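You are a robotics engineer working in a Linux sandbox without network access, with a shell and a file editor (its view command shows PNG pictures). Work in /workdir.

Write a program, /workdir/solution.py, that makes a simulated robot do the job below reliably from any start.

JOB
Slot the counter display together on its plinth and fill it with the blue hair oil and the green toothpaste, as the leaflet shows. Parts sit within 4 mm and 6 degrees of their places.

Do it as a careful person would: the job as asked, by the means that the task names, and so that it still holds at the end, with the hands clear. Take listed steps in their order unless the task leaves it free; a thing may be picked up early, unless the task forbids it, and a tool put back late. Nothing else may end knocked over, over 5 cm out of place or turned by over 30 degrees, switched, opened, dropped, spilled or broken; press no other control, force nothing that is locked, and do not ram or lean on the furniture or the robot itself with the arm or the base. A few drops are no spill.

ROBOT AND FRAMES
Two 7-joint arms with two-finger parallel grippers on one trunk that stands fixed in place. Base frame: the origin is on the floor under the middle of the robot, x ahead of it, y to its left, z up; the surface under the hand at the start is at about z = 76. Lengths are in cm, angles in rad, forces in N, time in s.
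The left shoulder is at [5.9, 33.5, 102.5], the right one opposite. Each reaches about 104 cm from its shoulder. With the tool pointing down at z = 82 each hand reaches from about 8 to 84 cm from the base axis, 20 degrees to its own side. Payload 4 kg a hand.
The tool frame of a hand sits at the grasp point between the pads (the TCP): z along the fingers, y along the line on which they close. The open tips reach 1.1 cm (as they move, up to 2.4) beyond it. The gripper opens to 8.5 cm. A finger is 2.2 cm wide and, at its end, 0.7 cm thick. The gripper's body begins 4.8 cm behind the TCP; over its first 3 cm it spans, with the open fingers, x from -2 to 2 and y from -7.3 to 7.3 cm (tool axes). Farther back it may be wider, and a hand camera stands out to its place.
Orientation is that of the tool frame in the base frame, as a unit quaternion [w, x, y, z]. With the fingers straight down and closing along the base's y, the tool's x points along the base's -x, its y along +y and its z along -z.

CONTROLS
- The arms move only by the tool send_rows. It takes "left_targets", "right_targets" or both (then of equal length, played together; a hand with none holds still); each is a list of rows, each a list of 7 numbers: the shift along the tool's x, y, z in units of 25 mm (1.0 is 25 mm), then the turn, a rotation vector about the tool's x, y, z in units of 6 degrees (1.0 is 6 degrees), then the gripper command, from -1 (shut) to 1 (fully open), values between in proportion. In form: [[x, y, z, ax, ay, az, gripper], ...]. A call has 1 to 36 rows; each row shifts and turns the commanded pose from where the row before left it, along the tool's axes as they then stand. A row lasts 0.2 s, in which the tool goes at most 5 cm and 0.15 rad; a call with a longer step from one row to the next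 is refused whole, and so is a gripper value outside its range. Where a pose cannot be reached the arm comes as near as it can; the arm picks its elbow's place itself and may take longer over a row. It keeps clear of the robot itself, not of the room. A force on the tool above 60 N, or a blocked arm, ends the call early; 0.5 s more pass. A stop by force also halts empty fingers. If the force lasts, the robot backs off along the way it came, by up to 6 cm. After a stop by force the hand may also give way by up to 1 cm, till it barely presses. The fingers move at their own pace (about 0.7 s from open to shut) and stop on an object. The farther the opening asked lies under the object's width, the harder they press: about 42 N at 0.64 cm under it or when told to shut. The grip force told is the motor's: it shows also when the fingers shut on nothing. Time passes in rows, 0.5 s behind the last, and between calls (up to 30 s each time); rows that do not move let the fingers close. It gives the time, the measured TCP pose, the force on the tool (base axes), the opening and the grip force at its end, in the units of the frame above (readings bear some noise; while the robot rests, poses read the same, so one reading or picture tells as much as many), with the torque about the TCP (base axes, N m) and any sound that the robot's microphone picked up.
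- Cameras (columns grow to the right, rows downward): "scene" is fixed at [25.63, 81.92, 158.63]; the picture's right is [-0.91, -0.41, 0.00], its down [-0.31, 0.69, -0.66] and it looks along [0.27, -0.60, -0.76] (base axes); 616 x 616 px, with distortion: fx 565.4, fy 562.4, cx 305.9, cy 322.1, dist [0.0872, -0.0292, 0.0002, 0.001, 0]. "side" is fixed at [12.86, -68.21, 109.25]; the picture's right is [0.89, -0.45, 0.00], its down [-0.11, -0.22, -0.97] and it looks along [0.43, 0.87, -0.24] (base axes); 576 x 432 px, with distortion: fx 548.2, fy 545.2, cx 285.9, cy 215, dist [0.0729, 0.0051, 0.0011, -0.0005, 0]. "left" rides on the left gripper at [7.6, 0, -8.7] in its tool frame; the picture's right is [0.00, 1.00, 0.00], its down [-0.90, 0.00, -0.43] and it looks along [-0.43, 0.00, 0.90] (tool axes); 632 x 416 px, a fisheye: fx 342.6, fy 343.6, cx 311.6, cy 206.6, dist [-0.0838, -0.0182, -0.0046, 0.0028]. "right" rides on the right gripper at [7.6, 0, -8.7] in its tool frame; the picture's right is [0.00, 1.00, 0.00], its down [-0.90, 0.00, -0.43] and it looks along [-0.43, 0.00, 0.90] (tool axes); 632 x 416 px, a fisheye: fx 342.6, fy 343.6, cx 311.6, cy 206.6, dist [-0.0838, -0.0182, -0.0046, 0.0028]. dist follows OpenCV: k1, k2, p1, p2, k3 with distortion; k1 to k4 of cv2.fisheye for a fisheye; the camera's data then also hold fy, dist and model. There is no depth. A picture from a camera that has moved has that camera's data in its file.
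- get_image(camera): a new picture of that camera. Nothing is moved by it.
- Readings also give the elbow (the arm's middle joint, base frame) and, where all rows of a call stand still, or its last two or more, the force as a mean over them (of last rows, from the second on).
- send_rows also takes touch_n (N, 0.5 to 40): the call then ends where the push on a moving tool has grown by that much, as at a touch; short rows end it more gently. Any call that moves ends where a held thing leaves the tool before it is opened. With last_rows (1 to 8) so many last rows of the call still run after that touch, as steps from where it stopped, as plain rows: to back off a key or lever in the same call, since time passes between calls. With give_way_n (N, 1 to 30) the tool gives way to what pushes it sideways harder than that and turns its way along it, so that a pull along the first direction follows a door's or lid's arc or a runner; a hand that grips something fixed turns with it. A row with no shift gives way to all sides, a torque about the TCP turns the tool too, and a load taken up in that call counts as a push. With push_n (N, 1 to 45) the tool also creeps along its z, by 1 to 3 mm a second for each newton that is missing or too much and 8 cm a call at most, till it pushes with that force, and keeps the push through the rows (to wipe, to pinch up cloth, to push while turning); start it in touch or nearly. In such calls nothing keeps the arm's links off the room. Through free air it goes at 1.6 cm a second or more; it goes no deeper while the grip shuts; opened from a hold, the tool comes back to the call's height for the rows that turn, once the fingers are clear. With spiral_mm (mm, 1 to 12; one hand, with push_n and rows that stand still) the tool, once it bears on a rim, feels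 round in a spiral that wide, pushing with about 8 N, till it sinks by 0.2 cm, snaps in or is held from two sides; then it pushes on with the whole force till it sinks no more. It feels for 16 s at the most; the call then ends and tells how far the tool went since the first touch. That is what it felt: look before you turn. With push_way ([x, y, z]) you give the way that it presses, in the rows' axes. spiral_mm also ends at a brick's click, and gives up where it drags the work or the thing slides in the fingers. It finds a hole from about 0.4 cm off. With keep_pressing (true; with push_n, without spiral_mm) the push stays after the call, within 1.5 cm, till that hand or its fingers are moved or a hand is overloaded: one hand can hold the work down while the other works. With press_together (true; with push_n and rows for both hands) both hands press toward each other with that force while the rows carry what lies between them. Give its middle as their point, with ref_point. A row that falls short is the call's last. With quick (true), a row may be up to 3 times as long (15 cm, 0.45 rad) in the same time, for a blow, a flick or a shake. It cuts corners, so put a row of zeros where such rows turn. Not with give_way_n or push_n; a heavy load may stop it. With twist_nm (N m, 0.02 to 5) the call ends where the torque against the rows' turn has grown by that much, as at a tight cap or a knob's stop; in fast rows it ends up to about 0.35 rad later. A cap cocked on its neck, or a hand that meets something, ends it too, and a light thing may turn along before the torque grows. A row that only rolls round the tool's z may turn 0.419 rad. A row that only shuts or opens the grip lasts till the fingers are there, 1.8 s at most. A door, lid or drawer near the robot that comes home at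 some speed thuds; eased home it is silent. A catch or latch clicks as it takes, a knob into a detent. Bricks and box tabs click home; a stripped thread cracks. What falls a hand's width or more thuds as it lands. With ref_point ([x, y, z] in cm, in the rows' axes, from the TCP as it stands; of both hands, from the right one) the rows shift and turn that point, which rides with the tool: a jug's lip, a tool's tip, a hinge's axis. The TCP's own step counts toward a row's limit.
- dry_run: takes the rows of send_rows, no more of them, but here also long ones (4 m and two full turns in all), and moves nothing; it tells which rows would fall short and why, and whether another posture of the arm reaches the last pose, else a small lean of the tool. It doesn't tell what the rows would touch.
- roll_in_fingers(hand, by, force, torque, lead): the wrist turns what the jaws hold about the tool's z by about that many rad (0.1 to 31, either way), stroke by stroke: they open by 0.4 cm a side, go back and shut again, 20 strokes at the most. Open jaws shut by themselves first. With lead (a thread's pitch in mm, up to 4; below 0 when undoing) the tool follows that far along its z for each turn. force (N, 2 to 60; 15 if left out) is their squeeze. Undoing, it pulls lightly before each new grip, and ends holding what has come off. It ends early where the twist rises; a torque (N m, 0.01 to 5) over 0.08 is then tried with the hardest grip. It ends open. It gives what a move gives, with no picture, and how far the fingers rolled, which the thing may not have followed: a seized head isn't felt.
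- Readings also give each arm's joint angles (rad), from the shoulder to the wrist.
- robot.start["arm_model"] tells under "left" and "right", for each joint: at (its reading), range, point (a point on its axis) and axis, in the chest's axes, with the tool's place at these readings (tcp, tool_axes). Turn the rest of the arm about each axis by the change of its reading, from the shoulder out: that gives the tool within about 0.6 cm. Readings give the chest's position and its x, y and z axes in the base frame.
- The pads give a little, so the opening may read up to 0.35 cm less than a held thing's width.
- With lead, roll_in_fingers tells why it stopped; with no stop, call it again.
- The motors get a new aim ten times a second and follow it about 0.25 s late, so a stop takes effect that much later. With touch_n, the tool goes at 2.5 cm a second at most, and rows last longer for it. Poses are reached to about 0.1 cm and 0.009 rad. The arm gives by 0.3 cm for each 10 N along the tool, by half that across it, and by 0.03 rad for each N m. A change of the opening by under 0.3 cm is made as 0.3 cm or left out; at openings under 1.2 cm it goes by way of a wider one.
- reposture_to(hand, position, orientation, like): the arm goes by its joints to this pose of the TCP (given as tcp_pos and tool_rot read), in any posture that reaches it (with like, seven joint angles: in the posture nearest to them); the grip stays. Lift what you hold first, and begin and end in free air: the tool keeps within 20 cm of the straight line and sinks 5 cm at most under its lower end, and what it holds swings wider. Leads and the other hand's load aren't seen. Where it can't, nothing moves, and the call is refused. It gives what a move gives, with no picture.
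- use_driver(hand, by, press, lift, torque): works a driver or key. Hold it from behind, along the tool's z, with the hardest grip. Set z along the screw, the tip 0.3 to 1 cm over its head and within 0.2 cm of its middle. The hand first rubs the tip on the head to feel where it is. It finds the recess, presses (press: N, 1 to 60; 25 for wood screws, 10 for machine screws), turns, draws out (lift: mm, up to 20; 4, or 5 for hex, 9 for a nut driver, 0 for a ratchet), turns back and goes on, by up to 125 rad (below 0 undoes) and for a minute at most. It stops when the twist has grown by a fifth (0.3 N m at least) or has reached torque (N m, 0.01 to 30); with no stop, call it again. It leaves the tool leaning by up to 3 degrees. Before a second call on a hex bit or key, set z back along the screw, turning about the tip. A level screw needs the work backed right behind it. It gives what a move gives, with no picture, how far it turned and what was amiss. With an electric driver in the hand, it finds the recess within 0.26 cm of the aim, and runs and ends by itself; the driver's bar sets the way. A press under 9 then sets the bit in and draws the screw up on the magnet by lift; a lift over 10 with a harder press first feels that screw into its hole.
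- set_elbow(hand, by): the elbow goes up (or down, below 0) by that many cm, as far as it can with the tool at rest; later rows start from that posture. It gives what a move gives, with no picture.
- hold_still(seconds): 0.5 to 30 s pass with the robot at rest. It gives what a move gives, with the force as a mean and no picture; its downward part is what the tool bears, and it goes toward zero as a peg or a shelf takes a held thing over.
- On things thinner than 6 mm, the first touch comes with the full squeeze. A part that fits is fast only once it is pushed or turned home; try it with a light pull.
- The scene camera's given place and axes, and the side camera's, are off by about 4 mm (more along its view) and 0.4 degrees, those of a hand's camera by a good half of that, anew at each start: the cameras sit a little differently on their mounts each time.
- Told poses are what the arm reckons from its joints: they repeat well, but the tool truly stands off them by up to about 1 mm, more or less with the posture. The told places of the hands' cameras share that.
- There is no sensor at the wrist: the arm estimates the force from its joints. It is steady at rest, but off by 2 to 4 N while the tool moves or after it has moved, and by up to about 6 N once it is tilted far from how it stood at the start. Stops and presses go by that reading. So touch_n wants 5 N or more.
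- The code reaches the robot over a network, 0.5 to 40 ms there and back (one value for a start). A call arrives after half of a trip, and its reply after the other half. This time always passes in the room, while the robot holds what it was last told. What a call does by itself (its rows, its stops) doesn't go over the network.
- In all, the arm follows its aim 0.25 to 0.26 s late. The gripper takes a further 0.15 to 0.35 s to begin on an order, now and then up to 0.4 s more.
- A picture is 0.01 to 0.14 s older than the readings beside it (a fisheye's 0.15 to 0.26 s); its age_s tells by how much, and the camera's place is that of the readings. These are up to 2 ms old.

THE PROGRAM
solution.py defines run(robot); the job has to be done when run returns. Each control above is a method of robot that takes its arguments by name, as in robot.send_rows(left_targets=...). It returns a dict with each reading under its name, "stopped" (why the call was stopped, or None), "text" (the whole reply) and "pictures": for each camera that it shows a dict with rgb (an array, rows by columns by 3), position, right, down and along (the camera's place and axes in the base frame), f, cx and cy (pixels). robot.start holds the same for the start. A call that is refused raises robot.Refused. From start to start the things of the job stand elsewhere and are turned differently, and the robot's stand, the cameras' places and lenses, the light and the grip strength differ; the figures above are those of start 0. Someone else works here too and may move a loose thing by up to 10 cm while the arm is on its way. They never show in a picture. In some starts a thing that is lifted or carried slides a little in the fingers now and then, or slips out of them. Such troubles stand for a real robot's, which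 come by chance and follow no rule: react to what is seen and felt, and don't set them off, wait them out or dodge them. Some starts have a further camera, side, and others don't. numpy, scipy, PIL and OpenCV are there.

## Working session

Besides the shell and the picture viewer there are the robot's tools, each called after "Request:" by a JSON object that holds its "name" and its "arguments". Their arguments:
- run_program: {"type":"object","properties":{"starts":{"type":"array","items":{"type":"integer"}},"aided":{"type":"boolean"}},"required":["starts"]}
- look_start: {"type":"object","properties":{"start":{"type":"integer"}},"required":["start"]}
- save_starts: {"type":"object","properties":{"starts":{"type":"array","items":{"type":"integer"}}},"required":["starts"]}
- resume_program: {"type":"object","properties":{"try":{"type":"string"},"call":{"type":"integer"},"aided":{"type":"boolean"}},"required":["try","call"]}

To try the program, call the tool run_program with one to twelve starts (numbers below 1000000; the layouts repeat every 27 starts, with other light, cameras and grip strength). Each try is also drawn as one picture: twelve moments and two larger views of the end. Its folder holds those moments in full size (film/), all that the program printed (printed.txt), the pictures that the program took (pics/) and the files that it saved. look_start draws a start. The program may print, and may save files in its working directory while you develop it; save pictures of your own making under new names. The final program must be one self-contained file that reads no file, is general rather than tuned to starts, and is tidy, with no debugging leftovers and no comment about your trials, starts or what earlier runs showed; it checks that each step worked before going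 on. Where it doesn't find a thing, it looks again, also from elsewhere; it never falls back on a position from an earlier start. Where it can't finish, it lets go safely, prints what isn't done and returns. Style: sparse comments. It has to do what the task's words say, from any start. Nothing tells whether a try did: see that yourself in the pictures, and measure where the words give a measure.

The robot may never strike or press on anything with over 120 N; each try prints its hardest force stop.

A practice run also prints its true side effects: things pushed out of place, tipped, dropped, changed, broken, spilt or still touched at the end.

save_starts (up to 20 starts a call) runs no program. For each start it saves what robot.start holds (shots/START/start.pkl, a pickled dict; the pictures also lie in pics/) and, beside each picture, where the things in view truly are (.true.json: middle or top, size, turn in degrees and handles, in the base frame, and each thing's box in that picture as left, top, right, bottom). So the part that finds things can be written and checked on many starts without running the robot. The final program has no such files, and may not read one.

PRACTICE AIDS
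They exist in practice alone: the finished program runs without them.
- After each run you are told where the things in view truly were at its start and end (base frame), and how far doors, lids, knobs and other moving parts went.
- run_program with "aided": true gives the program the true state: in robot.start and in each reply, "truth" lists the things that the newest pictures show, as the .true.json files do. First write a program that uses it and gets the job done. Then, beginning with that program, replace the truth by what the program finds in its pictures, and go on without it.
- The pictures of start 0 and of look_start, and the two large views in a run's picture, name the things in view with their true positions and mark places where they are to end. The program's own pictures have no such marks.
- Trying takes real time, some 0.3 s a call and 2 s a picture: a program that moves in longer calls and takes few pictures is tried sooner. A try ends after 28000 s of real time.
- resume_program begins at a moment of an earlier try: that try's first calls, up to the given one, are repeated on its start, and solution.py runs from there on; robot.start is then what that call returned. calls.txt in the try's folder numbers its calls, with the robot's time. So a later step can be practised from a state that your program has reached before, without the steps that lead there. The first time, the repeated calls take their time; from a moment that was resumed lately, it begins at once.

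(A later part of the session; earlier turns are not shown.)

```bash
cd /workdir && cat src/h_job.py
```

```text
# ---------------------------------------------------------------- getting about and looking

Hold = namedtuple("Hold", "hand thing grasp")
PARKED = {"left": pose((36, 48, 110), aimed(0.8)), "right": pose((36, -36, 110), aimed(-0.5))}


def view_pose(target, yaw, tilt, distance):
    R = aimed(yaw * DEG, tilt * DEG)
    return pose(target - R @ (LENS + distance * np.array([-0.28, 0, 0.96])), R)


class Worker:
    def __init__(self, robot):
        self.robot, self.arms, self.table, self.hold = robot, Arms(robot), Table(), None
        self.fixed = [name for name in robot.start["pictures"] if name not in HANDS]
        self.mounts = {name: Unknown(np.eye(4), np.repeat([0.25, 0.005], 3)) for name in HANDS}
        self.mounts.update({name: Unknown(np.eye(4), [0.5, 0.5, 1, 0.009, 0.009, 0.009]) for name in self.fixed})

    def carry(self):
        if self.hold:
            hand, thing, grasp = self.hold
            thing.T = self.arms.tool(hand) @ inv(grasp.T)
            if not self.arms.holds(hand):
                self.hold = None
                self.arms.jaw[hand] = grasp.open
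                self.arms.line(hand, shifted(self.arms.aim[hand], 6 * Z), 1.0)
                raise Trouble(f"the {thing.name} slipped out of the fingers", thing)

    def route(self, hand, goal):
        """A way to the goal that keeps the hand and its load clear of everything, and that the arm can follow."""
        arms, without = self.arms, []
        start = arms.aim[hand]
        points = np.vstack([hand_points(width) for width in {round(arms.width(hand), 1), round(max(arms.width(hand), arms.jaw[hand]), 1)}])
        if self.hold and self.hold.hand == hand:
            points, without = np.vstack([points, apply(inv(self.hold.grasp.T), self.hold.thing.shape.hull)]), [self.hold.thing]
        obstacles = self.table.obstacles(*without, also=arm_boxes(arms.now, other_hand(hand)))
        ends = [(T[:3, 3], obstacles.gap(apply(T, points))) for T in (start, goal)]
        if ends[1][1] < 0 or strain(hand, goal) > 1.12:
            return None

        def clear(T):
            wanted = min(2.5, *(gap - 0.3 + 0.15 * max(np.linalg.norm(T[:2, 3] - p[:2]) - 0.5, 0) for p, gap in ends))
            return obstacles.gap(apply(eased(hand, T), points), 2.6) >= wanted

        turn = turn_between(hand, start, arms.wound(hand), goal)
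        top = max(start[2, 3], goal[2, 3])
        for turn in (turn, turn - np.copysign(2 * np.pi, turn)):
            refused = 0
            for z in (0, *(top + np.array([0, 3, 6, 9, 13, 17, 22, 28]))):
                a, b = (shifted(T, max(z - T[2, 3], 0) * Z) for T in (start, goal))
                if refused < 2 and all(map(clear, glide(a, b, turn, 1.5) + glide(start, a, step=1.5) + glide(b, goal, step=1.5))):
                    marks = [eased(hand, T) for T in glide(start, a, step=2) + glide(a, b, turn) + glide(b, goal, step=2)]
                    poses = [T for A, B in zip([start, *marks], [*marks, goal]) for T in glide(A, B, step=3.1, angle=0.135)]
                    if arms.reaches(hand, poses):
                        return poses
                    refused += 1
        return None

    def travel(self, hand, goal):
        poses = self.route(hand, goal)
        stopped = self.arms.follow(hand, poses) if poses else "no clear way"
        note("travel", hand, goal[:3, 3], stopped) if stopped else None
        self.carry()
        if poses and (self.arms.now["stopped"] or self.arms.presses(hand)):
            self.arms.line(hand, shifted(self.arms.tool(hand), 5 * Z), 1.0)
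            raise Trouble(f"something is in the way of the {hand} hand", self.table.plinth)
        return not stopped

    def park(self, hand):
        if apart(self.arms.tool(hand), PARKED[hand])[0] > 2:
            self.travel(hand, PARKED[hand])

    def views(self, *cameras):
        self.arms.rest()
        self.carry()
        return [View(name, self.robot.get_image(camera=name)["pictures"][name], self.mounts[name], self.arms.now) for name in cameras]

    def open_wide(self, hand, goal):
        """Goes there with the fingers out of the camera's way, if there is room for that."""
        for self.arms.jaw[hand] in (8.5, self.arms.jaw[hand], 2.5):
            if self.travel(hand, goal):
                return True
        self.arms.jaw[hand] = self.arms.width(hand)
        return False

    def view_from(self, hand, T):
        return self.views(hand) if self.open_wide(hand, T) else []

    def viewpoints(self, hands, target, tilts, distances):
        obstacles = self.table.obstacles()
        for hand, yaw, tilt, distance in itertools.product(hands, range(-180, 180, 15), tilts, distances):
            T = view_pose(target, yaw, tilt, distance)
            if strain(hand, T) < 0.7 and T[0, 3] > 24 and obstacles.gap(apply(T, hand_points(8.5)), 3.1) > 3:
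                yield hand, T, apply(T, LENS)

    def view_from_best(self, options):
        for _, hand, T in sorted(options, key=lambda option: -option[0])[:30:2]:
            self.park(other_hand(hand))
            if self.open_wide(hand, T):
                return self.views(hand)
        return []

    def look_at(self, target, views):
        """One more view of the target, from where little hides it and it has not been seen yet."""
        sights = [unit(target - view.T[:3, 3]) for view in views if view.close_to(target)]
        obstacles, marks, options = self.table.obstacles(), target + lattice([box(-4, 4, -4, 4, 0, 2)], 2), []
        for hand, T, eye in self.viewpoints(HANDS, target, (-12, 5, 20), (31,)):
            fresh = min([0.7] + [np.linalg.norm(unit(target - eye) - sight) for sight in sights])
            effort = abs(wind(hand, T) - self.arms.wound(hand)) + apart(self.arms.aim[hand], T)[0] / 25
            options.append((fresh * (1.2 - obstacles.hide(eye, marks).mean()) - 0.03 * effort, hand, T))
        return self.view_from_best(options)

    def surround(self, target, views, count):
        for _ in range(count - sum(view.close_to(target) for view in views)):
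            views += self.look_at(target, views)

    def watch(self):
        """Sets the free hand's camera to see the held part from its side; gives the cameras to use."""
        worker, thing, _ = self.hold
        arm, others = Boxes(arm_boxes(self.arms.now, worker)), self.table.obstacles(thing)
        marks, options = apply(thing.T, thing.shape.hull), []
        for hand, T, eye in self.viewpoints([other_hand(worker)], thing.middle - 2 * Z, (20, 35), (28, 36, 46)):
            shown = 1 - (arm.hide(eye, marks) | others.hide(eye, marks)).mean()
            across = abs(unit(thing.middle - eye) @ self.arms.tool(worker)[:3, 1])
            if arm.gap(apply(T, hand_points(8.5)), 8) > 7:
                options.append((shown * min(across, 0.65) * 50 / (np.linalg.norm(thing.middle - eye) + 20), hand, T))
        for worth, hand, T in sorted(options, key=lambda option: -option[0])[:8]:
            if self.travel(hand, T):
                note("watch", worth)
                return [hand] + self.fixed * int(worth < 0.25)
        return self.fixed

    def survey(self):
        table, start = self.table, self.robot.start
        views, missing = [View(name, picture, self.mounts[name], start) for name, picture in start["pictures"].items()], table.kits
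        for x, y, yaw, tilt in ((33, 0, 0, 0.2), (50, 8, 0.5, 0), (42, -8, 1.2, 0)):
            views += self.view_from("right", pose((x + 8, -16 - y, 110), aimed(-yaw, tilt)))
            views += self.view_from("left", pose((x, 38 + y, 110), aimed(yaw + 0.1, tilt)))
            missing = [kit for kit in missing if not table.find_kit(kit, views)]
            if not missing:
                break
        else:
            raise Trouble("could not find the " + " or the ".join(kit.name for kit in missing))
        table.find_clutter(views)
        if table.plinth.T[:3, 1] @ [1, 0.5, 0] < 0:
            table.kits[0].put(table.plinth.T @ HALF_TURN)
        for hand, kit, side in (("right", table.kits[1], -1), ("left", table.kits[0], 1)):
            for yaw, tilt, distance in ((0, 15, 27), (90, -5, 33), (180, -20, 25), (270, 0, 30)):
                views += self.view_from(hand, view_pose(kit.stand.T[:3, 3] + 2 * Z, side * yaw, tilt, distance))
            self.park(hand)
        table.calibrate(views, self.mounts.values())
        table.find_clutter(views)

    def orient(self, carton, before, views):
        """Tells which way round a carton lies: as before if it has hardly turned, or else by its print."""
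        carton.T = min(lookalikes(carton.T), key=lambda T: apart(before, T)[1])
        if apart(before, carton.T)[1] < 25 * DEG and carton.T[2, 2] > 0.9:
            return
        obstacles = self.table.obstacles(carton)
        for face in sorted(lookalikes(carton.T)[:4], key=lambda T: T[2, 1]):
            if self.table.read_print(carton, views):
                return
            marks = apply(face, [(0, -1.2, z) for z in (4, 5, 6, 7)])
            options = [(facing(face, eye) * (1 - obstacles.hide(eye, marks).mean()), hand, T)
                       for hand, T, eye in self.viewpoints(HANDS, carton.middle, (-12, 5, 20, 35), (22, 28))]
            views += self.view_from_best([option for option in options if option[0] > 0.012])
        self.table.read_print(carton, views)

    def still_in_kit(self, thing, views):
        table, kit = self.table, self.table.homes[thing][0]
        if thing not in kit.members:
            return False
        self.surround(thing.middle, views, 3)
        if not table.confirm(kit.things, views, NUDGED, cameras=sags(views)):
            if not (table.find_kit(kit, views, kit.stand.T[:3, 3]) and table.confirm(kit.things, views, NUDGED, cameras=sags(views))):
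                return False
        if not table.confirm([thing], views, SEATED):
            return False
        table.enter(thing)
        return True

    def locate(self, thing, views):
        """Looks for a part from side after side, first close to where it was."""
        if self.still_in_kit(thing, views):
            return
        table, before, near = self.table, thing.T, thing.middle
        target = np.r_[near[:2], TABLE + 3]
        elsewhere = sorted((np.array([x, y, TABLE + 6]) for x in (42, 62) for y in (-25, 0, 25, 50)), key=lambda p: np.linalg.norm(p - near))
        thing.T, looks = None, 0
        table.enter(thing)
        while elsewhere and looks < 6:
            views += self.look_at(target, views)
            self.surround(target, views, 2)
            scan = Scan(views, table.scene + table.clutter)
            target = scan.spot(thing.shape.colour, near)
            note("spot", target)
            if target is None:
                target = elsewhere.pop(0)
                continue
            looks += 1
            if looks > 1 and table.find_loose(thing, scan, target) > 0.76 - 0.04 * looks:
                if thing.shape is CARTON:
                    self.orient(thing, before, views)
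                return table.enter(thing)
            thing.T = None
        thing.T = before
        raise Trouble(f"could not find the {thing.name}", thing)

    def review(self, views):
        """Checks the display and each part in it."""
        table = self.table
        self.surround(table.plinth.middle + 4 * Z, views, 3)
        if not (table.confirm(table.display, views, NUDGED, cameras=sags(views)) or table.find_display(views)):
            raise Trouble("could not find the display", table.plinth)
        for thing in list(table.placed)[::-1]:
            loaded = any(thing in table.bearers(other.shape) for other in table.placed)
            if not (loaded or table.confirm([thing], views, SEATED) and table.sits(thing, table.placed[thing])):
                self.locate(thing, views)


# ---------------------------------------------------------------- the job

FIRM = np.array([0.06, 0.07, 0.05, 0.012, 0.015, 0.012])      # a part's spread between the pads
SLID = np.array([0.4, 0.08, 0.4, 0.015, 0.08, 0.012])


class Job(Worker):
    def plans(self, thing):
        """Ways to take a part, each with a way to set it; then those after which the other hand has to take over."""
        table, grasps = self.table, GRASPS[thing.shape]
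        slots, direct = table.free_slots(thing.shape), picks(table, thing, [grasp for grasp in grasps if grasp.seats])
        for slot in slots:
            goals = puts(table, thing, slot, dict.fromkeys(pick.grasp for pick in direct))
            yield [(pick.cost + put.cost + 0.15 * abs(wind(pick.hand, pick.T) - wind(pick.hand, put.T)), pick, put)
                   for pick in direct for put in goals if pick[1:3] == put[1:3]]
        goals = puts(table, thing, slots[0], grasps)
        yield [(pick.cost + 2 * relay, pick, None) for pick in picks(table, thing, grasps)[:50]
               for relay, _ in itertools.islice(takers(pick.hand, pick.grasp, goals), 1)]

    def choose(self, things, vary):
        table = self.table
        side = 1 if things[0].shape is PANEL else -1
        for thing in sorted(things, key=lambda thing: (thing in table.homes[thing][0].members, side * thing.T[1, 3])):
            for plans in self.plans(thing):
                for cost, pick, put in sorted(plans, key=lambda plan: plan[0] + vary * table.rng.random())[:8]:
                    hand, above = pick.hand, shifted(pick.T, 5.5 * upward(pick.T))
                    self.park(other_hand(hand))
                    onward = [pick.T, above]
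                    if put:
                        over = shifted(put.T, (DEPTH[thing.shape] + 3) * Z)
                        onward += glide(above, over, turn_between(hand, above, wind(hand, above), over), 8, 0.4) + [put.T]
                    self.arms.jaw[hand] = pick.grasp.open
                    there = self.route(hand, above)
                    note("plan", thing.name, hand, put and put.slot, cost, pick.grasp.contact, pick.grasp.T[:3, 2], wind(hand, pick.T) / DEG, bool(there))
                    if there and self.arms.reaches(hand, there[::-6][::-1] + onward):
                        return thing, pick
        self.drag(things[0])
        raise Trouble(f"no arm can bring the {things[0].name} to its place", things[0])

    def drag(self, thing):
        arms = self.arms
        for (_, hand, _, T, *_), shift in drags(self.table, thing):
            self.park(other_hand(hand))
            arms.grip(hand, 0)
            if self.travel(hand, shifted(T, 3 * Z)):
                arms.line(hand, shifted(T, -0.5 * Z), 0.3, touch_n=6)
                arms.line(hand, shifted(arms.aim[hand], shift), 0.5, push_n=8, push_way=(-T[2, :3]).tolist())
                note("dragged", hand, shift, arms.force(hand), arms.now["stopped"])
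                arms.line(hand, shifted(arms.tool(hand), 5 * Z), 1.0)
                thing.T = shifted(thing.T, shift)
                return

    def take(self, hand, thing, grasp, way):
        """Closes a hand on a part, coming from that way; gives the grasp as it turned out."""
< truncated lines 277-280 >
... np.zeros((1, 3)), 0.08))
        note("before grip", stopped, offset(T, arms.tool(hand)), thing=thing)
        if not stopped or apart(arms.tool(hand), T)[0] < 0.35:
            arms.grip(hand, grasp.shut)
            arms.rest()
            note("gripped", arms.width(hand), arms.now[hand + "_grasp_force"], arms.force(hand), thing=thing)
            if arms.holds(hand) and -0.37 < arms.width(hand) - grasp.width < 0.3:
                return grasp.at(grasp.T @ nudge(offset(T, arms.tool(hand)) * [1, 0, 1, 0, 1, 0]))
            arms.grip(hand, grasp.open)
        arms.line(hand, shifted(T, 5.5 * way), 1.0)
        raise Trouble(f"the fingers did not get hold of the {thing.name}", None if self.hold else thing)

    def fetch(self, things, vary):
        table, arms = self.table, self.arms
        thing, (_, hand, grasp, T, *_) = self.choose(things, vary)
        if not self.open_wide(hand, shifted(T, 5.5 * upward(T))):
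            raise Trouble(f"the {hand} hand did not get to the {thing.name}", thing)
        views, kit = self.views(hand), table.homes[thing][0]
        at_home = thing in kit.members
        if not (table.confirm(kit.things if at_home else [thing], views, [0.3, 0.3, 0.05, 0.002, 0.002, 0.015 if at_home else 0.05], pose(thing.middle))
                and table.confirm([thing], views, SEATED, pose(thing.middle))):
            raise Trouble(f"the {thing.name} is not where it was", thing)
        self.hold = Hold(hand, thing, self.take(hand, thing, grasp, upward(T)))
        kit.members.pop(thing, None)
        start, out = arms.aim[hand], 0 * Z if at_home else way_out(table, thing)
        note("way out", out) if not at_home else None
        free = shifted(start, out)
        stopped = arms.follow(hand, glide(start, free, step=0.7) + glide(free, shifted(free, 4 * Z), step=0.7), touch_n=20)
        self.carry()
        if stopped and apart(arms.tool(hand), free)[0] < 3.2:
            arms.line(hand, start, 0.7)
            self.release()
            raise Trouble(f"could not lift the {thing.name}", thing)

    def release(self):
        (hand, _, grasp), self.hold = self.hold, None
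        self.arms.grip(hand, grasp.loose)
        self.arms.line(hand, shifted(self.arms.aim[hand], 5.5 * upward(self.arms.aim[hand])), 0.8)

    def measure_load(self, views, firm=False):
        """Finds the part in the fingers; false if it is not seen there, or was taken to be firm and has slid."""
        hand, thing, grasp = self.hold
        tool, spread = self.arms.tool(hand), FIRM if firm else SLID
        hinge, before = grasp.hinge @ grasp.T[:3, :3], thing.T
        if hinge.any():
            spread = np.r_[spread[:5], 0.025 if firm else 0.12]
        pads = tool @ pose((0, 0, tip(grasp.width) - 1.2), rot(np.arctan2(hinge[0], hinge[2]) * Y))
        load = self.table.fit([thing], views, spread, pads)
        note("load", offset(pads, load.T), load.support, load.shown, load.backing[::2], thing=thing, views=views)
        backing, found = load.backing[::2], True
        if firm:
            found = load.shown < 20 or backing.min() > 0.4 and (np.abs(offset(pads, load.T)) < 3 * spread).all()
        elif backing.min() + backing.mean() < 1.3:
            fits = [(backing.mean() + 0.1, thing.T)]
            for x, z, angle in itertools.product((-0.8, 0.8), (-1.6, 0, 1.6), np.arange(-36, 37, 12) * DEG):
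                slid = pads @ nudge(np.array([x, 0, z, 0, angle, 0]))
                thing.T = slid @ inv(pads) @ before
                load = self.table.fit([thing], views, spread, slid)
                fits.append((load.backing[::2].mean() * ramp(load.shown, 0, 60), thing.T))
            best, thing.T = max(fits, key=lambda fit: fit[0])
            note("load wide", offset(before, thing.T), best, fits[0][0], thing=thing, views=views)
            found = best > 0.55
        if found:
            self.hold = Hold(hand, thing, grasp.at(inv(thing.T) @ tool))
        self.carry()
        return found

    def inspect(self, cameras):
        """Measures the display and the held part, as the working hand sees them; gives the further cameras that it took."""
        table = self.table
        views = self.views(self.hold.hand, *cameras)
        for sag in sags(views[1:]):
            sag.spread = sag.spread * 2
        if not table.confirm(table.display, views, NUDGED, cameras=sags(views[1:])):
            if not table.find_display(views[:1] + self.views(*{*self.fixed, *(cameras or self.watch())})):
                raise Trouble("the display is not where it was", table.plinth)
        if not self.measure_load(views, firm=not cameras):
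            if cameras:
                raise Trouble(f"lost sight of the {self.hold.thing.name} in the fingers", self.hold.thing)
            return self.inspect(self.watch())
        bearers = [Body([b], [0.06, 0.06, 0.02, 0.002, 0.01 if b.shape is PANEL else 0.002, 0.006]) for b in table.bearers(self.hold.thing.shape)]
        if bearers:
            settle(bearers, views, table.scene)
            note("bearers", [(offset(b.expected, b.T), b.support) for b in bearers])
        return cameras

    def insert(self, slot, flip):
        table, arms = self.table, self.arms
        hand, thing, _ = self.hold
        shape, depth = thing.shape, DEPTH[thing.shape]

        def tool_at(height, aside=0, twist=0):
            return shifted(table.seat(shape, slot), aside) @ pose(height * Z, rot(twist * Z)) @ flip @ self.hold.grasp.T

        aside = -table.plinth.T[:3, 1] * {YELLOW: 1.8, RED: 1.0}.get(shape, 0)
        obstacles, planned = table.obstacles(thing), tool_at(0)
        hull = apply(table.seat(shape, slot), shape.hull) + aside
        heights = sorted(depth + np.array([3, 4.5, 6.5, 8.5]), key=lambda h: -obstacles.gap(hull + h * Z, 1.95))
        if not any(self.travel(hand, tool_at(height, aside)) for height in heights):
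            raise Trouble(f"the {hand} hand did not get to the display", thing)
        cameras = self.inspect(self.watch() if shape in (PANEL, HEADER) else [])
        twists, touches = [Z, -Z] * (shape is BOTTLE), 0
        for attempt, (x, y, twist) in enumerate([0 * X, 0 * X, *twists, Y, -Y, X, -X, X + Y, -X - Y, X - Y, Y - X]):
            distance, angle = apart(planned, tool_at(0))
            if distance > 1.2 or angle > 5 * DEG:
                return
            aside = table.plinth.T[:3, :2] @ (x, y) * 0.16
            level = tool_at(depth + 0.7, aside)
            over = shifted(level, max(arms.aim[hand][2, 3] - level[2, 3] - 1.5, 0) * Z)
            if arms.follow(hand, glide(arms.aim[hand], over, step=0.5) + glide(over, level, step=0.5), touch_n=10):
                self.carry()
                note("touched above")
                arms.line(hand, shifted(arms.aim[hand], Z), 0.5)
                touches += 1
                if touches > 1:
                    raise Trouble(f"something is in the way of the {thing.name}", thing)
                cameras = self.inspect(cameras or self.watch())
                continue
            cameras = self.inspect(cameras or (self.watch() if attempt else []))
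            foot = apply(inv(self.hold.grasp.T), [shape.lo, shape.hi * [1, 1, 0]])
            arms.exactly(hand, tool_at(depth + 0.3, aside, twist * 6 * DEG), foot)
            self.carry()
            note("entry", attempt, offset(table.seat(shape, slot) @ flip, thing.T), arms.force(hand), thing=thing)
            top = arms.aim[hand]
            way = [shifted(top, -d * Z) for d in np.r_[np.arange(0.12, 0.9, 0.12), np.arange(1, depth, 0.3), depth + np.arange(0.1, 0.45, 0.1)]]
            stopped = arms.follow(hand, way, touch_n=7)
            self.carry()
            note("down", stopped, arms.tool(hand)[2, 3] - tool_at(0)[2, 3], arms.force(hand), thing=thing)
            if arms.tool(hand)[2, 3] < tool_at(0.5)[2, 3]:
                cameras = self.inspect(cameras)
                note("seated?", offset(table.seat(shape, slot) @ flip, thing.T))
                if table.sits(thing, slot, 1.15):
                    return self.leave(slot, cameras)
            arms.line(hand, shifted(top, 0.4 * Z), 0.5)
        raise Trouble(f"the {thing.name} does not go in", thing)

    def leave(self, slot, cameras):
        table = self.table
        hand, thing, _ = self.hold
        self.release()
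        thing.T = pose((*thing.T[:2, 3], table.seat(thing.shape, slot)[2, 3]), rot(heading(thing.T[:3, 0]) * Z))
        table.placed[thing] = slot
        if not (table.confirm([thing], self.views(hand, *cameras), [0.07, 0.07, 0.02, 0.003, 0.005, 0.008]) and table.sits(thing, slot)):
            raise Trouble(f"the {thing.name} did not stay in its place", thing)
        note("PLACED", thing.name, slot, thing=thing)

    def hand_over(self, goals):
        table, arms = self.table, self.arms
        giver, thing, grasp = self.hold
        hand, obstacles = other_hand(giver), table.obstacles(thing)
        for _, taker in itertools.islice(takers(giver, grasp, goals), 8):
            options = []
            for T in meetings(table, giver, grasp, taker):
                poses = {giver: T @ grasp.T, hand: T @ taker.T @ pose(-6 * Z)}
                points = np.vstack([apply(T, thing.shape.hull), *(apply(P, hand_points(8.5)) for P in poses.values())])
                if all(P[2, 2] < -0.3 and strain(h, P) < 0.7 for h, P in poses.items()) and obstacles.gap(points) > 3:
                    options.append((len(options) / 10 + sum(3 * ramp(abs(wind(h, P) - 165 * DEG), 150 * DEG, 180 * DEG) for h, P in poses.items()), poses))
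            for _, poses in sorted(options, key=lambda option: option[0])[:3]:
                self.park(hand)
                note("meet", hand, taker.contact, taker.T[:3, 2], taker.seats, poses[giver][:3, 3], poses[giver][:3, 2], poses[hand][:3, 2])
                if not (self.travel(giver, poses[giver]) and self.open_wide(hand, poses[hand])):
                    continue
                views = self.views(hand, giver, *self.fixed)
                if not self.measure_load(views):
                    raise Trouble(f"lost sight of the {thing.name} in the fingers", thing)
                table.confirm([thing], views, np.repeat([0.1, 0.01], 3), pose(thing.middle), sags(views[1:]))
                T = thing.T @ taker.T
                distance, angle = apart(poses[hand] @ pose(6 * Z), T)
                if distance > 1.5 or angle > 8 * DEG or distance > 0.5 and not self.hold.grasp.leaves_room(taker):
                    return self.park(hand)
                if arms.reaches(hand, glide(arms.aim[hand], T)):
                    self.hold = Hold(hand, thing, self.take(hand, thing, taker, -T[:3, 2]))
                    arms.grip(giver, grasp.open)
                    arms.line(giver, arms.aim[giver] @ pose(-7 * Z), 1.0)
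                    return self.park(giver)
        raise Trouble(f"the hands cannot pass the {thing.name} on", thing)

    def deliver(self):
        """Sets the held part into the display, or passes it to the other hand if this grasp cannot."""
        table, arms = self.table, self.arms
        hand, thing, grasp = self.hold
        slots = table.free_slots(thing.shape)
        for slot in slots:
            for put in sorted(puts(table, thing, slot, [grasp], 0.2), key=lambda put: put.cost + 0.15 * abs(wind(hand, put.T) - arms.wound(hand))):
                over = shifted(put.T, (DEPTH[thing.shape] + 3) * Z)
                way = glide(arms.aim[hand], over, turn_between(hand, arms.aim[hand], arms.wound(hand), over))
                if put.hand == hand and arms.reaches(hand, way + [put.T]):
                    return self.insert(slot, put.flip)
        self.hand_over(puts(table, thing, slots[0], GRASPS[thing.shape]))

    def set_down(self):
        """Puts the held part back into its stand, or else flat on the freest spot of the table."""
        table, arms = self.table, self.arms
        self.measure_load(self.views(self.hold.hand, *self.watch()))
        hand, thing, grasp = self.hold
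        shape, (kit, place) = thing.shape, table.homes[thing]
        R = rot(-lean_and_yaw(arms.aim[hand])[0]) @ thing.T[:3, :3]
        up = max((*R.T, *-R.T), key=lambda way: way[2])
        flat = pose(rotation=rot(unit(np.cross(up, Z)) * np.arccos(min(up[2], 1))) @ R) @ pose(-shape.middle)
        hull, obstacles = apply(flat, shape.hull), table.obstacles(thing)
        spots = table.rng.dirichlet([0.5] * len(table.kits), 200) @ [k.stand.T[:3, 3] for k in table.kits] - hull[:, 2].min() * Z
        goals = [kit.stand.T @ place @ flip for flip in flips(shape) if grasp.seats]
        goals += [shifted(flat, spot) for spot in sorted(spots, key=lambda spot: -obstacles.gap(hull + spot + 3 * Z))[:30:3]]
        self.park(other_hand(hand))
        any(self.travel(hand, shifted(goal @ grasp.T, 5 * Z)) for goal in goals)
        height = apply(thing.T, shape.hull)[:, 2].min() - TABLE
        arms.line(hand, shifted(arms.aim[hand], -(height + 0.3) * Z), 0.25, touch_n=6)
        self.carry()
        self.release()

    def recover(self, thing):
        table = self.table
        doubts = [thing]
        if self.hold:
            doubts.append(self.hold.thing)
            self.set_down()
        for hand in HANDS:
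            self.park(hand)
        views = self.views(*self.fixed)
        for thing in set(doubts) - {table.plinth}:
            self.locate(thing, views)
        self.review(views)

    def work(self):
        table, doubt, last, spent = self.table, None, None, np.zeros(len(self.table.parts) + 1)
        self.survey()
        while spent.max() < 30:
            spent[len(table.placed)] += 1
            try:
                if doubt:
                    self.recover(doubt)
                    doubt = None
                elif self.hold:
                    self.deliver()
                elif table.next_step():
                    self.fetch(table.next_step(), 0.1 * max(spent[len(table.placed)] - 8, 0))
                else:
                    self.recover(table.plinth)
                    if not table.next_step():
                        return
            except (Trouble, self.robot.Refused) as trouble:
                note("TROUBLE", trouble)
                spent[len(table.placed)] += 2
                doubt = getattr(trouble, "thing", None) or doubt or (table.plinth if str(trouble) == last else None)
                last = str(trouble)
        raise Trouble("too many setbacks")

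    def finish(self):
        steps = [self.set_down] * bool(self.hold) + [partial(self.park, hand) for hand in HANDS]
        for step in steps:
            try:
                step()
            except (Trouble, self.robot.Refused) as trouble:
                print(trouble)


def run(robot):
    job = Job(robot)
    try:
        job.work()
    except (Trouble, robot.Refused) as trouble:
        missing = [thing.name for thing in job.table.parts if thing not in job.table.placed]
        print(f"Stopped: {trouble}. Not in place: {', '.join(missing) or 'nothing'}.")
    job.finish()
```

```bash
cd /workdir && cat src/c_hand.py src/e_arms.py src/f_table.py; sed -n 273,283p src/h_job.py
```

```text
# ---------------------------------------------------------------- the robot's own shape

UPPER_ARM, FOREARM, WRIST = 42.1, 31.4, 31.0
LENS = np.array([7.6, 0, -8.7])
DOWN = np.diag([-1.0, 1, -1])


def tip(width):
    return np.sqrt(5.7 ** 2 - (width / 2 - 0.5) ** 2) - 3.26


def finger_boxes(width):
    y, z = width / 2, tip(width)
    boxes = []
    for s in (-1, 1):
        boxes += [box(-1.1, 1.1, s * y, s * (y + 0.7), z - 3.75, z),
                  box(-0.8, 0.8, s * (y + 0.7), s * (y + 1.3), z - 4.3, z - 0.6),
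                  box(-1.4, 1.4, s * (y + 0.2), s * (y + 3.1), z - 5.7, z - 4.2),
                  beam((0, s * (y + 0.9), z - 5.2), (0, s * 1.3, -8.4), 1.9, 0.6),
                  beam((0, s * (y + 2.6), z - 5.3), (0, s * 6.3, z - 10), 1.2, 0.6)]
    return boxes + [box(-1.6, 1.6, -3, 3, -6.5, -5), box(-2, 2, -5, 5, -10, -6.5)]


BODY_BOXES = [box(-3.7, 3.7, -3.7, 3.7, -15, -9.5), box(-4, 4, -4, 4, -WRIST - 3, -15), box(0, 8, -4.7, 4.7, -19, -14.5),
              box(6.3, 10, -1.5, 1.5, -12.3, -8.1), box(3, 8, -0.8, 0.8, -14, -10.7), box(-5.6, -3.3, -1.6, 1.6, -12, -8.3)]


def tool_pose(readings, hand):
    w, *xyz = readings[hand + "_tool_rot"]
    return pose(readings[hand + "_tcp_pos"], Rotation.from_quat([*xyz, w]).as_matrix())


def shoulder(hand):
    return np.array([5.9, 33.5 if hand == "left" else -33.5, 102.5])


def arm_boxes(readings, hand):
    T, elbow = tool_pose(readings, hand), np.array(readings[hand + "_elbow"])
    links = [beam(shoulder(hand) - 30 * Z, shoulder(hand), 6, 6), beam(shoulder(hand), elbow, 6.5, 6.5),
             beam(elbow, apply(T, -WRIST * Z), 6, 6), (pose(elbow), np.full(3, 6.5))]
    return moved(T, finger_boxes(readings[hand + "_width"]) + BODY_BOXES) + links


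# ---------------------------------------------------------------- moving

def aimed(yaw, tilt=0.0):
    """Tool axes that point down and by tilt toward yaw, with the camera behind."""
    return rot(yaw * Z) @ rot(-tilt * Y) @ DOWN


def lean_and_yaw(T):
    axis = np.cross(-Z, T[:3, 2])
    lean = unit(axis) * np.arctan2(np.linalg.norm(axis), -T[2, 2])
    return lean, heading(-rot(-lean) @ T[:3, 0])


def glide(A, B, turn=None, step=3.0, angle=0.12):
    """Poses from A to B, turning about the vertical by turn, or else the short way."""
    (lean_a, yaw_a), (lean_b, yaw_b) = lean_and_yaw(A), lean_and_yaw(B)
    turn = wrap(yaw_b - yaw_a) if turn is None else turn
    way = B[:3, 3] - A[:3, 3]
    count = max(1, int(np.ceil(max(np.linalg.norm(way) / step, np.hypot(turn, np.linalg.norm(lean_b - lean_a)) / angle))))
    return [pose(A[:3, 3] + s * way, rot(lean_a + s * (lean_b - lean_a)) @ aimed(yaw_a + s * turn))
            for s in np.arange(1, count + 1) / count]


def strain(hand, T):
    """Below 0 where the arm is at ease, 1 where its elbow or wrist is close to a limit."""
    way = apply(T, -WRIST * Z) - shoulder(hand)
    stretch, way = np.linalg.norm(way), unit(way)
    dip = np.arccos(np.clip((stretch ** 2 + FOREARM ** 2 - UPPER_ARM ** 2) / (2 * stretch * FOREARM), -1, 1))
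    bend = np.arccos((np.cos(dip) * way - np.sin(dip) * unit(Z - way[2] * way)) @ T[:3, 2])
    return max((stretch - 67) / 5.6, (40 - stretch) / 9, (bend - 1.66) / 0.3)


def eased(hand, T):
    """The pose leaned away from the robot as far as the arm needs."""
    axis = rot(bearing(hand, T) * Z) @ -Y
    leaned = (pose(T[:3, 3], rot(angle * DEG * axis) @ T[:3, :3]) for angle in range(40))
    return next((P for P in leaned if strain(hand, P) < 1), T)


def bearing(hand, T):
    return heading(apply(T, -WRIST * Z) - shoulder(hand))


def wind(hand, T, about=165 * DEG):
    """How far the last joints are wound from having the camera face the shoulder; they allow about one turn."""
    side = 1 if hand == "left" else -1
    return about + wrap(side * (lean_and_yaw(T)[1] - bearing(hand, T)) - about)


def turn_between(hand, A, wound, B):
    side = 1 if hand == "left" else -1
    return side * (wind(hand, B) - wound) + wrap(bearing(hand, B) - bearing(hand, A))


BODY_POINTS = lattice(BODY_BOXES, 1.8, shell=True)


@lru_cache(maxsize=None)
def hand_points(width):
    boxes = finger_boxes(width)
    return np.vstack([lattice([boxes[0], boxes[5]], 0.45, shell=True), lattice(boxes, 1.0, shell=True), BODY_POINTS])


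class Arms:
    def __init__(self, robot):
        self.robot, self.now = robot, robot.start
        self.aim = {hand: self.tool(hand) for hand in HANDS}
        self.jaw = {hand: self.width(hand) for hand in HANDS}
        self.resting = True

    def tool(self, hand):
        return tool_pose(self.now, hand)

    def width(self, hand):
        return self.now[hand + "_width"]

    def force(self, hand):
        return np.array(self.now[hand + "_force"])

    def presses(self, hand):
        return np.linalg.norm(self.force(hand)) > 12

    def holds(self, hand):
        return self.now[hand + "_grasp_force"] > 1.5 and self.width(hand) > 0.2

    def wound(self, hand):
        q = self.now[hand + "_joint angles"]
        return wind(hand, self.aim[hand], np.pi - q[6] - q[4] * np.cos(q[5]))

    def rows(self, hand, poses):
        jaw = np.clip(self.jaw[hand] / 4.25 - 1, -1, 1)
        steps = [offset(A, B) for A, B in zip([self.aim[hand], *poses], poses)]
        return {hand + "_targets": [np.r_[d[:3] / 2.5, d[3:] / (6 * DEG), jaw].tolist() for d in steps]}

    def reaches(self, hand, poses):
        try:
            return "short" not in self.robot.dry_run(**self.rows(hand, poses[::-int(np.ceil(len(poses) / 30))][::-1]))["text"]
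        except self.robot.Refused:
            return False

    def follow(self, hand, poses, **options):
        """Plays the poses, a row each; gives the reason if the robot stopped on the way."""
        for i in range(0, len(poses), 36):
            self.now = self.robot.send_rows(**self.rows(hand, poses[i:i + 36]), **options)
            self.resting = False
            aim, tool = poses[i:i + 36][-1], self.tool(hand)
            distance, angle = apart(aim, tool)
            astray = self.now["stopped"] or (distance > 0.6 or angle > 0.04) and not self.presses(hand)
            self.aim[hand] = tool if astray else aim if options or self.presses(hand) else aim @ nudge(0.25 * offset(aim, tool))
            if astray:
                return self.now["stopped"] or "fell short"
        return None

    def line(self, hand, T, step=2.0, **options):
        return self.follow(hand, glide(self.aim[hand], T, step=step), **options)

    def exactly(self, hand, T, points, within=0.06):
        """Goes to T, and corrects till the given points of the tool frame are read to be in place."""
        stopped = self.line(hand, T, 1.0)
        for _ in range(4):
            if stopped or self.presses(hand) or np.abs(apply(self.tool(hand), points) - apply(T, points))[:, :2].max() < within:
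                break
            stopped = self.follow(hand, [self.aim[hand] @ nudge(0.7 * offset(self.tool(hand), T))] * 2)
        return stopped

    def grip(self, hand, width):
        self.jaw[hand] = width
        self.follow(hand, [self.aim[hand]])

    def rest(self, seconds=0.6):
        if not self.resting:
            self.now, self.resting = self.robot.hold_still(seconds=seconds), True



# ---------------------------------------------------------------- what is where

SUNK = PLINTH_TOP - GROOVE_FLOOR
# how far a part goes down from its first touch to its seat
DEPTH = {PANEL: SUNK, YELLOW: 1.3, RED: 1.3, HEADER: 16.5 - FORK[1] + NOTCH,
         CARTON: YELLOW_TAB[1] + 0.5 - SUNK, BOTTLE: RED_TAB[1] + 0.5 - SUNK}
HALF_TURN = pose(rotation=rot(np.pi * Z))
# how far a pose may be off, along and about its axes
NUDGED = (0.25, 0.25, 0.06, 0.002, 0.002, 0.013)
SEATED = (0.1, 0.1, 0.04, 0.01, 0.01, 0.012)


def sags(views):
    return [view.sag for view in views]


def flips(shape):
    return [np.eye(4)] + [HALF_TURN] * (shape is not PANEL)


def turned(shape, T, vector):
    return T @ pose(shape.middle, rot(vector)) @ pose(-shape.middle)


def lookalikes(T):
    """The poses in which a carton has much the same outline."""
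    return [turned(CARTON, turned(CARTON, T, end * X), quarter * np.pi / 2 * Z) for end in (0, np.pi) for quarter in range(4)]


def facing(T, eye):
    """How large a carton's front looks from the eye."""
    way = eye - apply(T, CARTON.middle - Y)
    return -way @ T[:3, 1] / (way @ way)


class Kit:
    """Things that stand together, with their stand."""

    def __init__(self, name, members, *stand):
        self.name, self.stand, self.members = name, Thing(name, Bulk(*stand)), dict(members)

    def put(self, T):
        self.stand.T = T
        for thing, place in self.members.items():
            thing.T = None if T is None else T @ place

    @property
    def things(self):
        return [self.stand, *self.members]


class Table:
    def __init__(self):
        self.rng = np.random.default_rng(0)
        self.plinth, self.header = Thing("plinth", PLINTH), Thing("header card", HEADER)
        self.yellow, self.red = Thing("yellow shelf", YELLOW), Thing("red shelf", RED)
        self.panels = [Thing("side panel", PANEL) for _ in range(2)]
        self.cartons = [Thing("toothpaste carton", CARTON) for _ in range(5)]
        self.bottles = [Thing("hair oil bottle", BOTTLE) for _ in range(5)]
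        self.steps = [self.panels, [self.yellow], [self.red], self.cartons, self.bottles, [self.header]]
        self.parts = [thing for step in self.steps for thing in step]
        self.kits = [
            Kit("plinth", [(self.plinth, pose())]),
            Kit("shelves", [(self.red, pose((0, -3.8, 1.6))), (self.yellow, pose((0, 3.8, 1.6)))],
                box(-9.6, -8.6, -6.3, 6.3, 0, 1.5), box(8.6, 9.6, -6.3, 6.3, 0, 1.5), box(-9, 9, -0.8, 0.8, 0, 0.5)),
            Kit("side panels", [(panel, pose((x, 0, 0.6))) for panel, x in zip(self.panels, (-4, 4))],
                box(-7.5, 7.5, -7.2, 7.2, 0, 2.2)),
            Kit("goods", [(thing, pose((4.8 * (i - 2), y, 0.6))) for row, y in ((self.bottles, -3), (self.cartons, 3))
                          for i, thing in enumerate(row)], box(-12.2, 12.2, -5.4, 5.4, 0, 3.4)),
            Kit("header card", [(self.header, pose((0, 0, 0.5)))], box(-6, 6, -2.5, 2.5, 0, 2))]
        self.homes = {thing: (kit, place) for kit in self.kits for thing, place in kit.members.items()}
        self.scene = [self.plinth, *self.parts, *(kit.stand for kit in self.kits)]
        self.clutter = []
        self.placed = {}          # thing: its slot in the display

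    @property
    def display(self):
        return [self.plinth, *self.placed]

    @property
    def area(self):
        """The corners of the stretch of table that the stands cover."""
        points = lattice([b for thing in (self.plinth, *(kit.stand for kit in self.kits)) for b in thing.boxes()], 30)
        return np.array([points.min(0), points.max(0)])[:, :2]

    def next_step(self):
        return next(filter(None, ([thing for thing in step if thing not in self.placed] for step in self.steps)), [])

    def obstacles(self, *without, also=()):
        boxes = [b for thing in self.scene + self.clutter if thing not in without for b in thing.boxes()]
        return Boxes([*boxes, *also, box(10, 120, -90, 110, TABLE - 20, TABLE)])

    def bearers(self, shape):
        return {PANEL: [], CARTON: [self.yellow], BOTTLE: [self.red]}.get(shape, self.panels)

    def seat(self, shape, slot):
        """Where a part belongs, going by the parts that carry it as they were last seen."""
        if shape is PANEL:
            return self.plinth.T @ pose((slot * SPAN, 0, GROOVE_FLOOR))
        if shape in (CARTON, BOTTLE):
            shelf, = self.bearers(shape)
            along = shelf.T[:3, 0] * np.sign(shelf.T[:3, 0] @ self.plinth.T[:3, 0])
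            x, y, z = apply(shelf.T, 0.5 * Z) + slot * PITCH * along
            return pose((x, y, z - DEPTH[shape]), rot(heading(along) * Z))
        y, z = {YELLOW: YELLOW_TAB, RED: RED_TAB, HEADER: (FORK[0], FORK[1] - NOTCH)}[shape]
        a, b = (apply(panel.T, (0, y, z + DEPTH[shape])) for panel in sorted(self.panels, key=self.placed.get))
        return pose((a + b) / 2 - DEPTH[shape] * Z, rot(heading(b - a) * Z))

    def free_slots(self, shape):
        """The side panels are set from the right, the goods from the left."""
        taken = [slot for thing, slot in self.placed.items() if thing.shape is shape]
        slots = set({PANEL: (-1, 1), CARTON: range(-2, 3), BOTTLE: range(-2, 3)}.get(shape, [0])) - set(taken)
        if any(bearer not in self.placed for bearer in self.bearers(shape)):
            return []
        return sorted(slots, key=lambda slot: np.linalg.norm(self.seat(shape, slot)[:3, 3] - shoulder("right")), reverse=shape is not PANEL)

    def sits(self, thing, slot, slack=1.0):
        shape = thing.shape
        limits = np.array({PANEL: (0.35, 2 * DEG), CARTON: (0.45, 5 * DEG), BOTTLE: (0.45, 5 * DEG)}.get(shape, (0.4, 3 * DEG)))
        middle = pose(shape.middle)
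        return any((apart(self.seat(shape, slot) @ flip @ middle, thing.T @ middle) < slack * limits).all() for flip in flips(shape))

    def enter(self, thing):
        """Notes whether a part is in the display, in its stand or loose."""
        kit, place = self.homes[thing]
        self.placed.pop(thing, None)
        kit.members.pop(thing, None)
        if thing.T is not None:
            self.placed.update((thing, slot) for slot in self.free_slots(thing.shape) if self.sits(thing, slot))
            if np.linalg.norm(thing.middle - apply(kit.stand.T @ place, thing.shape.middle)) < 0.4:
                kit.members[thing] = inv(kit.stand.T) @ thing.T

    def fit(self, things, views, spread, frame=None, cameras=()):
        body = Body(things, spread, frame)
        body.grope(views, self.scene, self.rng)
        settle([body], views, self.scene, cameras)
        return body

    def confirm(self, things, views, spread, frame=None, cameras=()):
        """Corrects the things' poses by the views; false if these show that they are not there."""
        for scale in (1, 3):
            body = self.fit(things, views, np.multiply(spread, scale), frame, cameras)
            note("confirm", things[0].name, len(things), offset(body.expected, body.T), body.support, body.shown)
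            if body.support >= 0.55:
                return True
            body.put(body.expected)
        return body.shown < 12

    def find_kit(self, kit, views, near=None):
        before, best = kit.stand.T, None
        kit.put(None)
        for score, T in Scan(views, [self.plinth, *self.parts]).search([(t.shape, place) for t, place in kit.members.items()], 4, near, 15):
            if best and (score < 0.8 * best[2] or best[0] > 0.7):
                break
            fits = []
            for view in views:
                kit.put(T)
                fits.append(self.fit(kit.things, [view], [0.6, 0.6, 0.2, 0.005, 0.005, 0.05]))
            fits = sorted((body for body in fits if body.shown > 30), key=lambda body: -body.support)
            if len(fits) > 1 and (not best or fits[1].support + score > best[0] + best[2]):
                mean = np.mean([offset(T, body.T) for body in fits[:2]], 0)
                best = fits[1].support, T @ nudge(mean * [1, 1, 0, 0, 0, 1]), score
        note("kit", kit.name, best and (best[0], best[2]))
        found = bool(best) and best[0] > 0.55
        kit.put(best[1] if found else before)
        return found

    def find_display(self, views):
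        before = self.plinth.T
        kit = Kit("display", [(thing, inv(before) @ thing.T) for thing in self.display])
        kit.put(before)
        found = self.find_kit(kit, views, before[:3, 3])
        if not self.placed and self.plinth.T[:3, 1] @ before[:3, 1] < 0:
            self.plinth.T = self.plinth.T @ HALF_TURN
        return found and self.confirm(self.display, views, [0.3, 0.3, 0.06, 0.002, 0.002, 0.02])

    def find_clutter(self, views):
        """The spray bottle, the tape dispenser, and the leaflet that leans back behind the work."""
        self.clutter, scan = [], Scan(views, [self.plinth, *self.parts])
        for colour, levels, height, margin in (("teal", (3, 6, 8, 21, 23), 28, 2.5), ("red", (2, 4, 6), 11.5, 1.5)):
            points = scan.blob(colour, levels)
            if points is not None:
                centre, size, angle = cv2.minAreaRect(points.astype(np.float32))
                a, b = np.clip(np.array(size) / 2, 2.5, 8) + margin
                self.clutter.append(Thing(colour, Bulk(box(-a, a, -b, b, 0, height)), pose((*centre, TABLE), rot(angle * DEG * Z))))
                note("clutter", colour, centre, size, angle)
        back = max(apply(thing.T, thing.shape.hull)[:, 0].max() for thing in [self.plinth, *self.panels])
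        self.clutter.append(Thing("leaflet", Bulk(box(0, 20, -8, 60, -10, 32)),
                                  pose((back + 3, self.plinth.T[1, 3], TABLE), rot(22 * DEG * Y))))

    def calibrate(self, views, mounts):
        """Finds how the cameras sit on their mounts, from the same things seen from many sides."""
        bodies = [Body(kit.things, [1, 1, 0.08, 0.001, 0.001, 0.1]) for kit in self.kits]
        matches = []
        for kit, body in zip(self.kits[:2], bodies):
            for view in views:
                alone = self.fit(kit.things, [view], [0.6, 0.6, 0.3, 0.005, 0.005, 0.02])
                if alone.shown > 60 and alone.support > 0.6:
                    for thing, line in alone.outlines([view], self.scene, 4):
                        line.match(1.0)
                        matches.append((body, thing, line))
                alone.put(alone.expected)
        cameras = [*mounts, *(view.sag for view in views if view.name in HANDS)]
        for scale in (10, 4, 2):
            adjust(matches, bodies + cameras, scale)
        for kit, body in zip(self.kits[2:], bodies[2:]):
            body.put(self.fit(kit.things, views, [0.5, 0.5, 0.05, 0.001, 0.001, 0.03]).T)
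        settle(bodies, views, self.scene, cameras)
        note("calibrated", len(matches), [b.support for b in bodies])

    def trial(self, thing, T, views):
        """Fits a part from a rough pose; gives how well the pictures bear it out there, and the pose."""
        shape, thing.T = thing.shape, T
        spread = [0.5, 0.5, 0.5, *np.minimum(1.0 / np.hypot(*(np.roll(shape.hi - shape.lo, k) for k in (1, 2))), 0.25)]
        body = self.fit([thing], views, spread, T @ pose(shape.middle), sags(views))
        for view in views:
            view.sag.T = view.sag.expected
        solid = self.obstacles(thing, *self.clutter, *(kit.stand for kit in self.kits))
        sunk = ramp(-solid.gap(apply(thing.T, shape.hull), 1), 0.3, 1)
        return ((body.support + body.backing.mean()) / 2 - 0.3 * sunk) * ramp(body.shown, 20, 60), thing.T

    def find_loose(self, thing, scan, spot):
        """Fits a part that may lie any way round at a spot; gives how well the pictures bear that out."""
        shape, views = thing.shape, scan.views
        places = [self.seat(shape, slot) for slot in self.free_slots(shape)]
        places += [kit.stand.T @ place for other, (kit, place) in self.homes.items() if other.shape is shape]
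        guesses = [T for T in places if np.linalg.norm(apply(T, shape.hull) - spot, axis=1).min() < 2.5]
        rolls = {CARTON: range(0, 90, 30), BOTTLE: range(0, 180, 45)}.get(shape, [0])
        pivot = pose({BOTTLE: 4.3 * Z}.get(shape, shape.middle))
        found = scan.tumble(shape, spot, self.rng)
        guesses += [T @ pivot @ pose(rotation=rot(end * X) @ rot(roll * DEG * Z)) @ inv(pivot) for score, T in found[:3]
                    for roll in rolls for end in (0, np.pi)[:1 + (shape in (BOTTLE, HEADER))] if score > 0.8 * found[0][0]]
        fits = sorted((self.trial(thing, T, views) for T in guesses), key=lambda fit: -fit[0])
        fits += [self.trial(thing, T @ pose(shift * shape.axis), views) for _, T in fits[:2] for shift in (-2.6, -1.3, 0, 1.3, 2.6)]
        support, thing.T = max(fits, key=lambda fit: fit[0])
        if shape in (YELLOW, RED) and thing.T[2, 2] < 0:
            thing.T = turned(shape, thing.T, np.pi * X)
        note("loose", spot, [s for s, _ in found[:3]], sorted([s for s, _ in fits])[:-4:-1], thing=thing, views=views, fits=fits)
        return support

    def read_print(self, carton, views):
        """Turns a carton's pose the right way round, by the broad and the thin line of print on its wide faces."""
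        across, others = np.arange(-16, 17) * 0.05, self.obstacles(carton, *self.clutter)
        lines = ndimage.gaussian_filter1d((np.abs(across + 0.23) < 0.25) + 0.8 * (np.abs(across - 0.4) < 0.13), 1.3)[3:-3]
        face = np.array([[(x, -1, z) for x in across] for z in np.arange(3.7, 7.3, 0.15)])
        poses, votes = lookalikes(carton.T), np.zeros(8)
        for (k, T), view in itertools.product(enumerate(poses), views):
            uv, seen = view.sees(apply(T, face), others)
            if view.focal[0] * facing(T, view.T[:3, 3]) > 7 and seen.all(1).sum() > 8:
                profile = np.log(sample(view.image, uv[seen.all(1)]).mean((0, 2)) + 5)
                shifts = np.lib.stride_tricks.sliding_window_view(profile, len(lines))
                votes[k] += ramp((unit(signal.detrend(shifts)) @ unit(signal.detrend(lines))).max(), 0.8, 0.97)
        carton.T = poses[votes.argmax()]
        note("print", votes, thing=carton)
        return abs(votes[:4].sum() - votes[4:].sum()) > 0.9
                return

    def take(self, hand, thing, grasp, way):
        """Closes a hand on a part, coming from that way; gives the grasp as it turned out."""
        arms, T = self.arms, thing.T @ grasp.T
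        arms.grip(hand, grasp.open)
        stopped = (arms.line(hand, shifted(T, 4 * way)) or arms.line(hand, T, 0.5, touch_n=10)
                   or arms.exactly(hand, T, np.zeros((1, 3)), 0.08))
        note("before grip", stopped, offset(T, arms.tool(hand)), thing=thing)
        if not stopped or apart(arms.tool(hand), T)[0] < 0.35:
            arms.grip(hand, grasp.shut)
```

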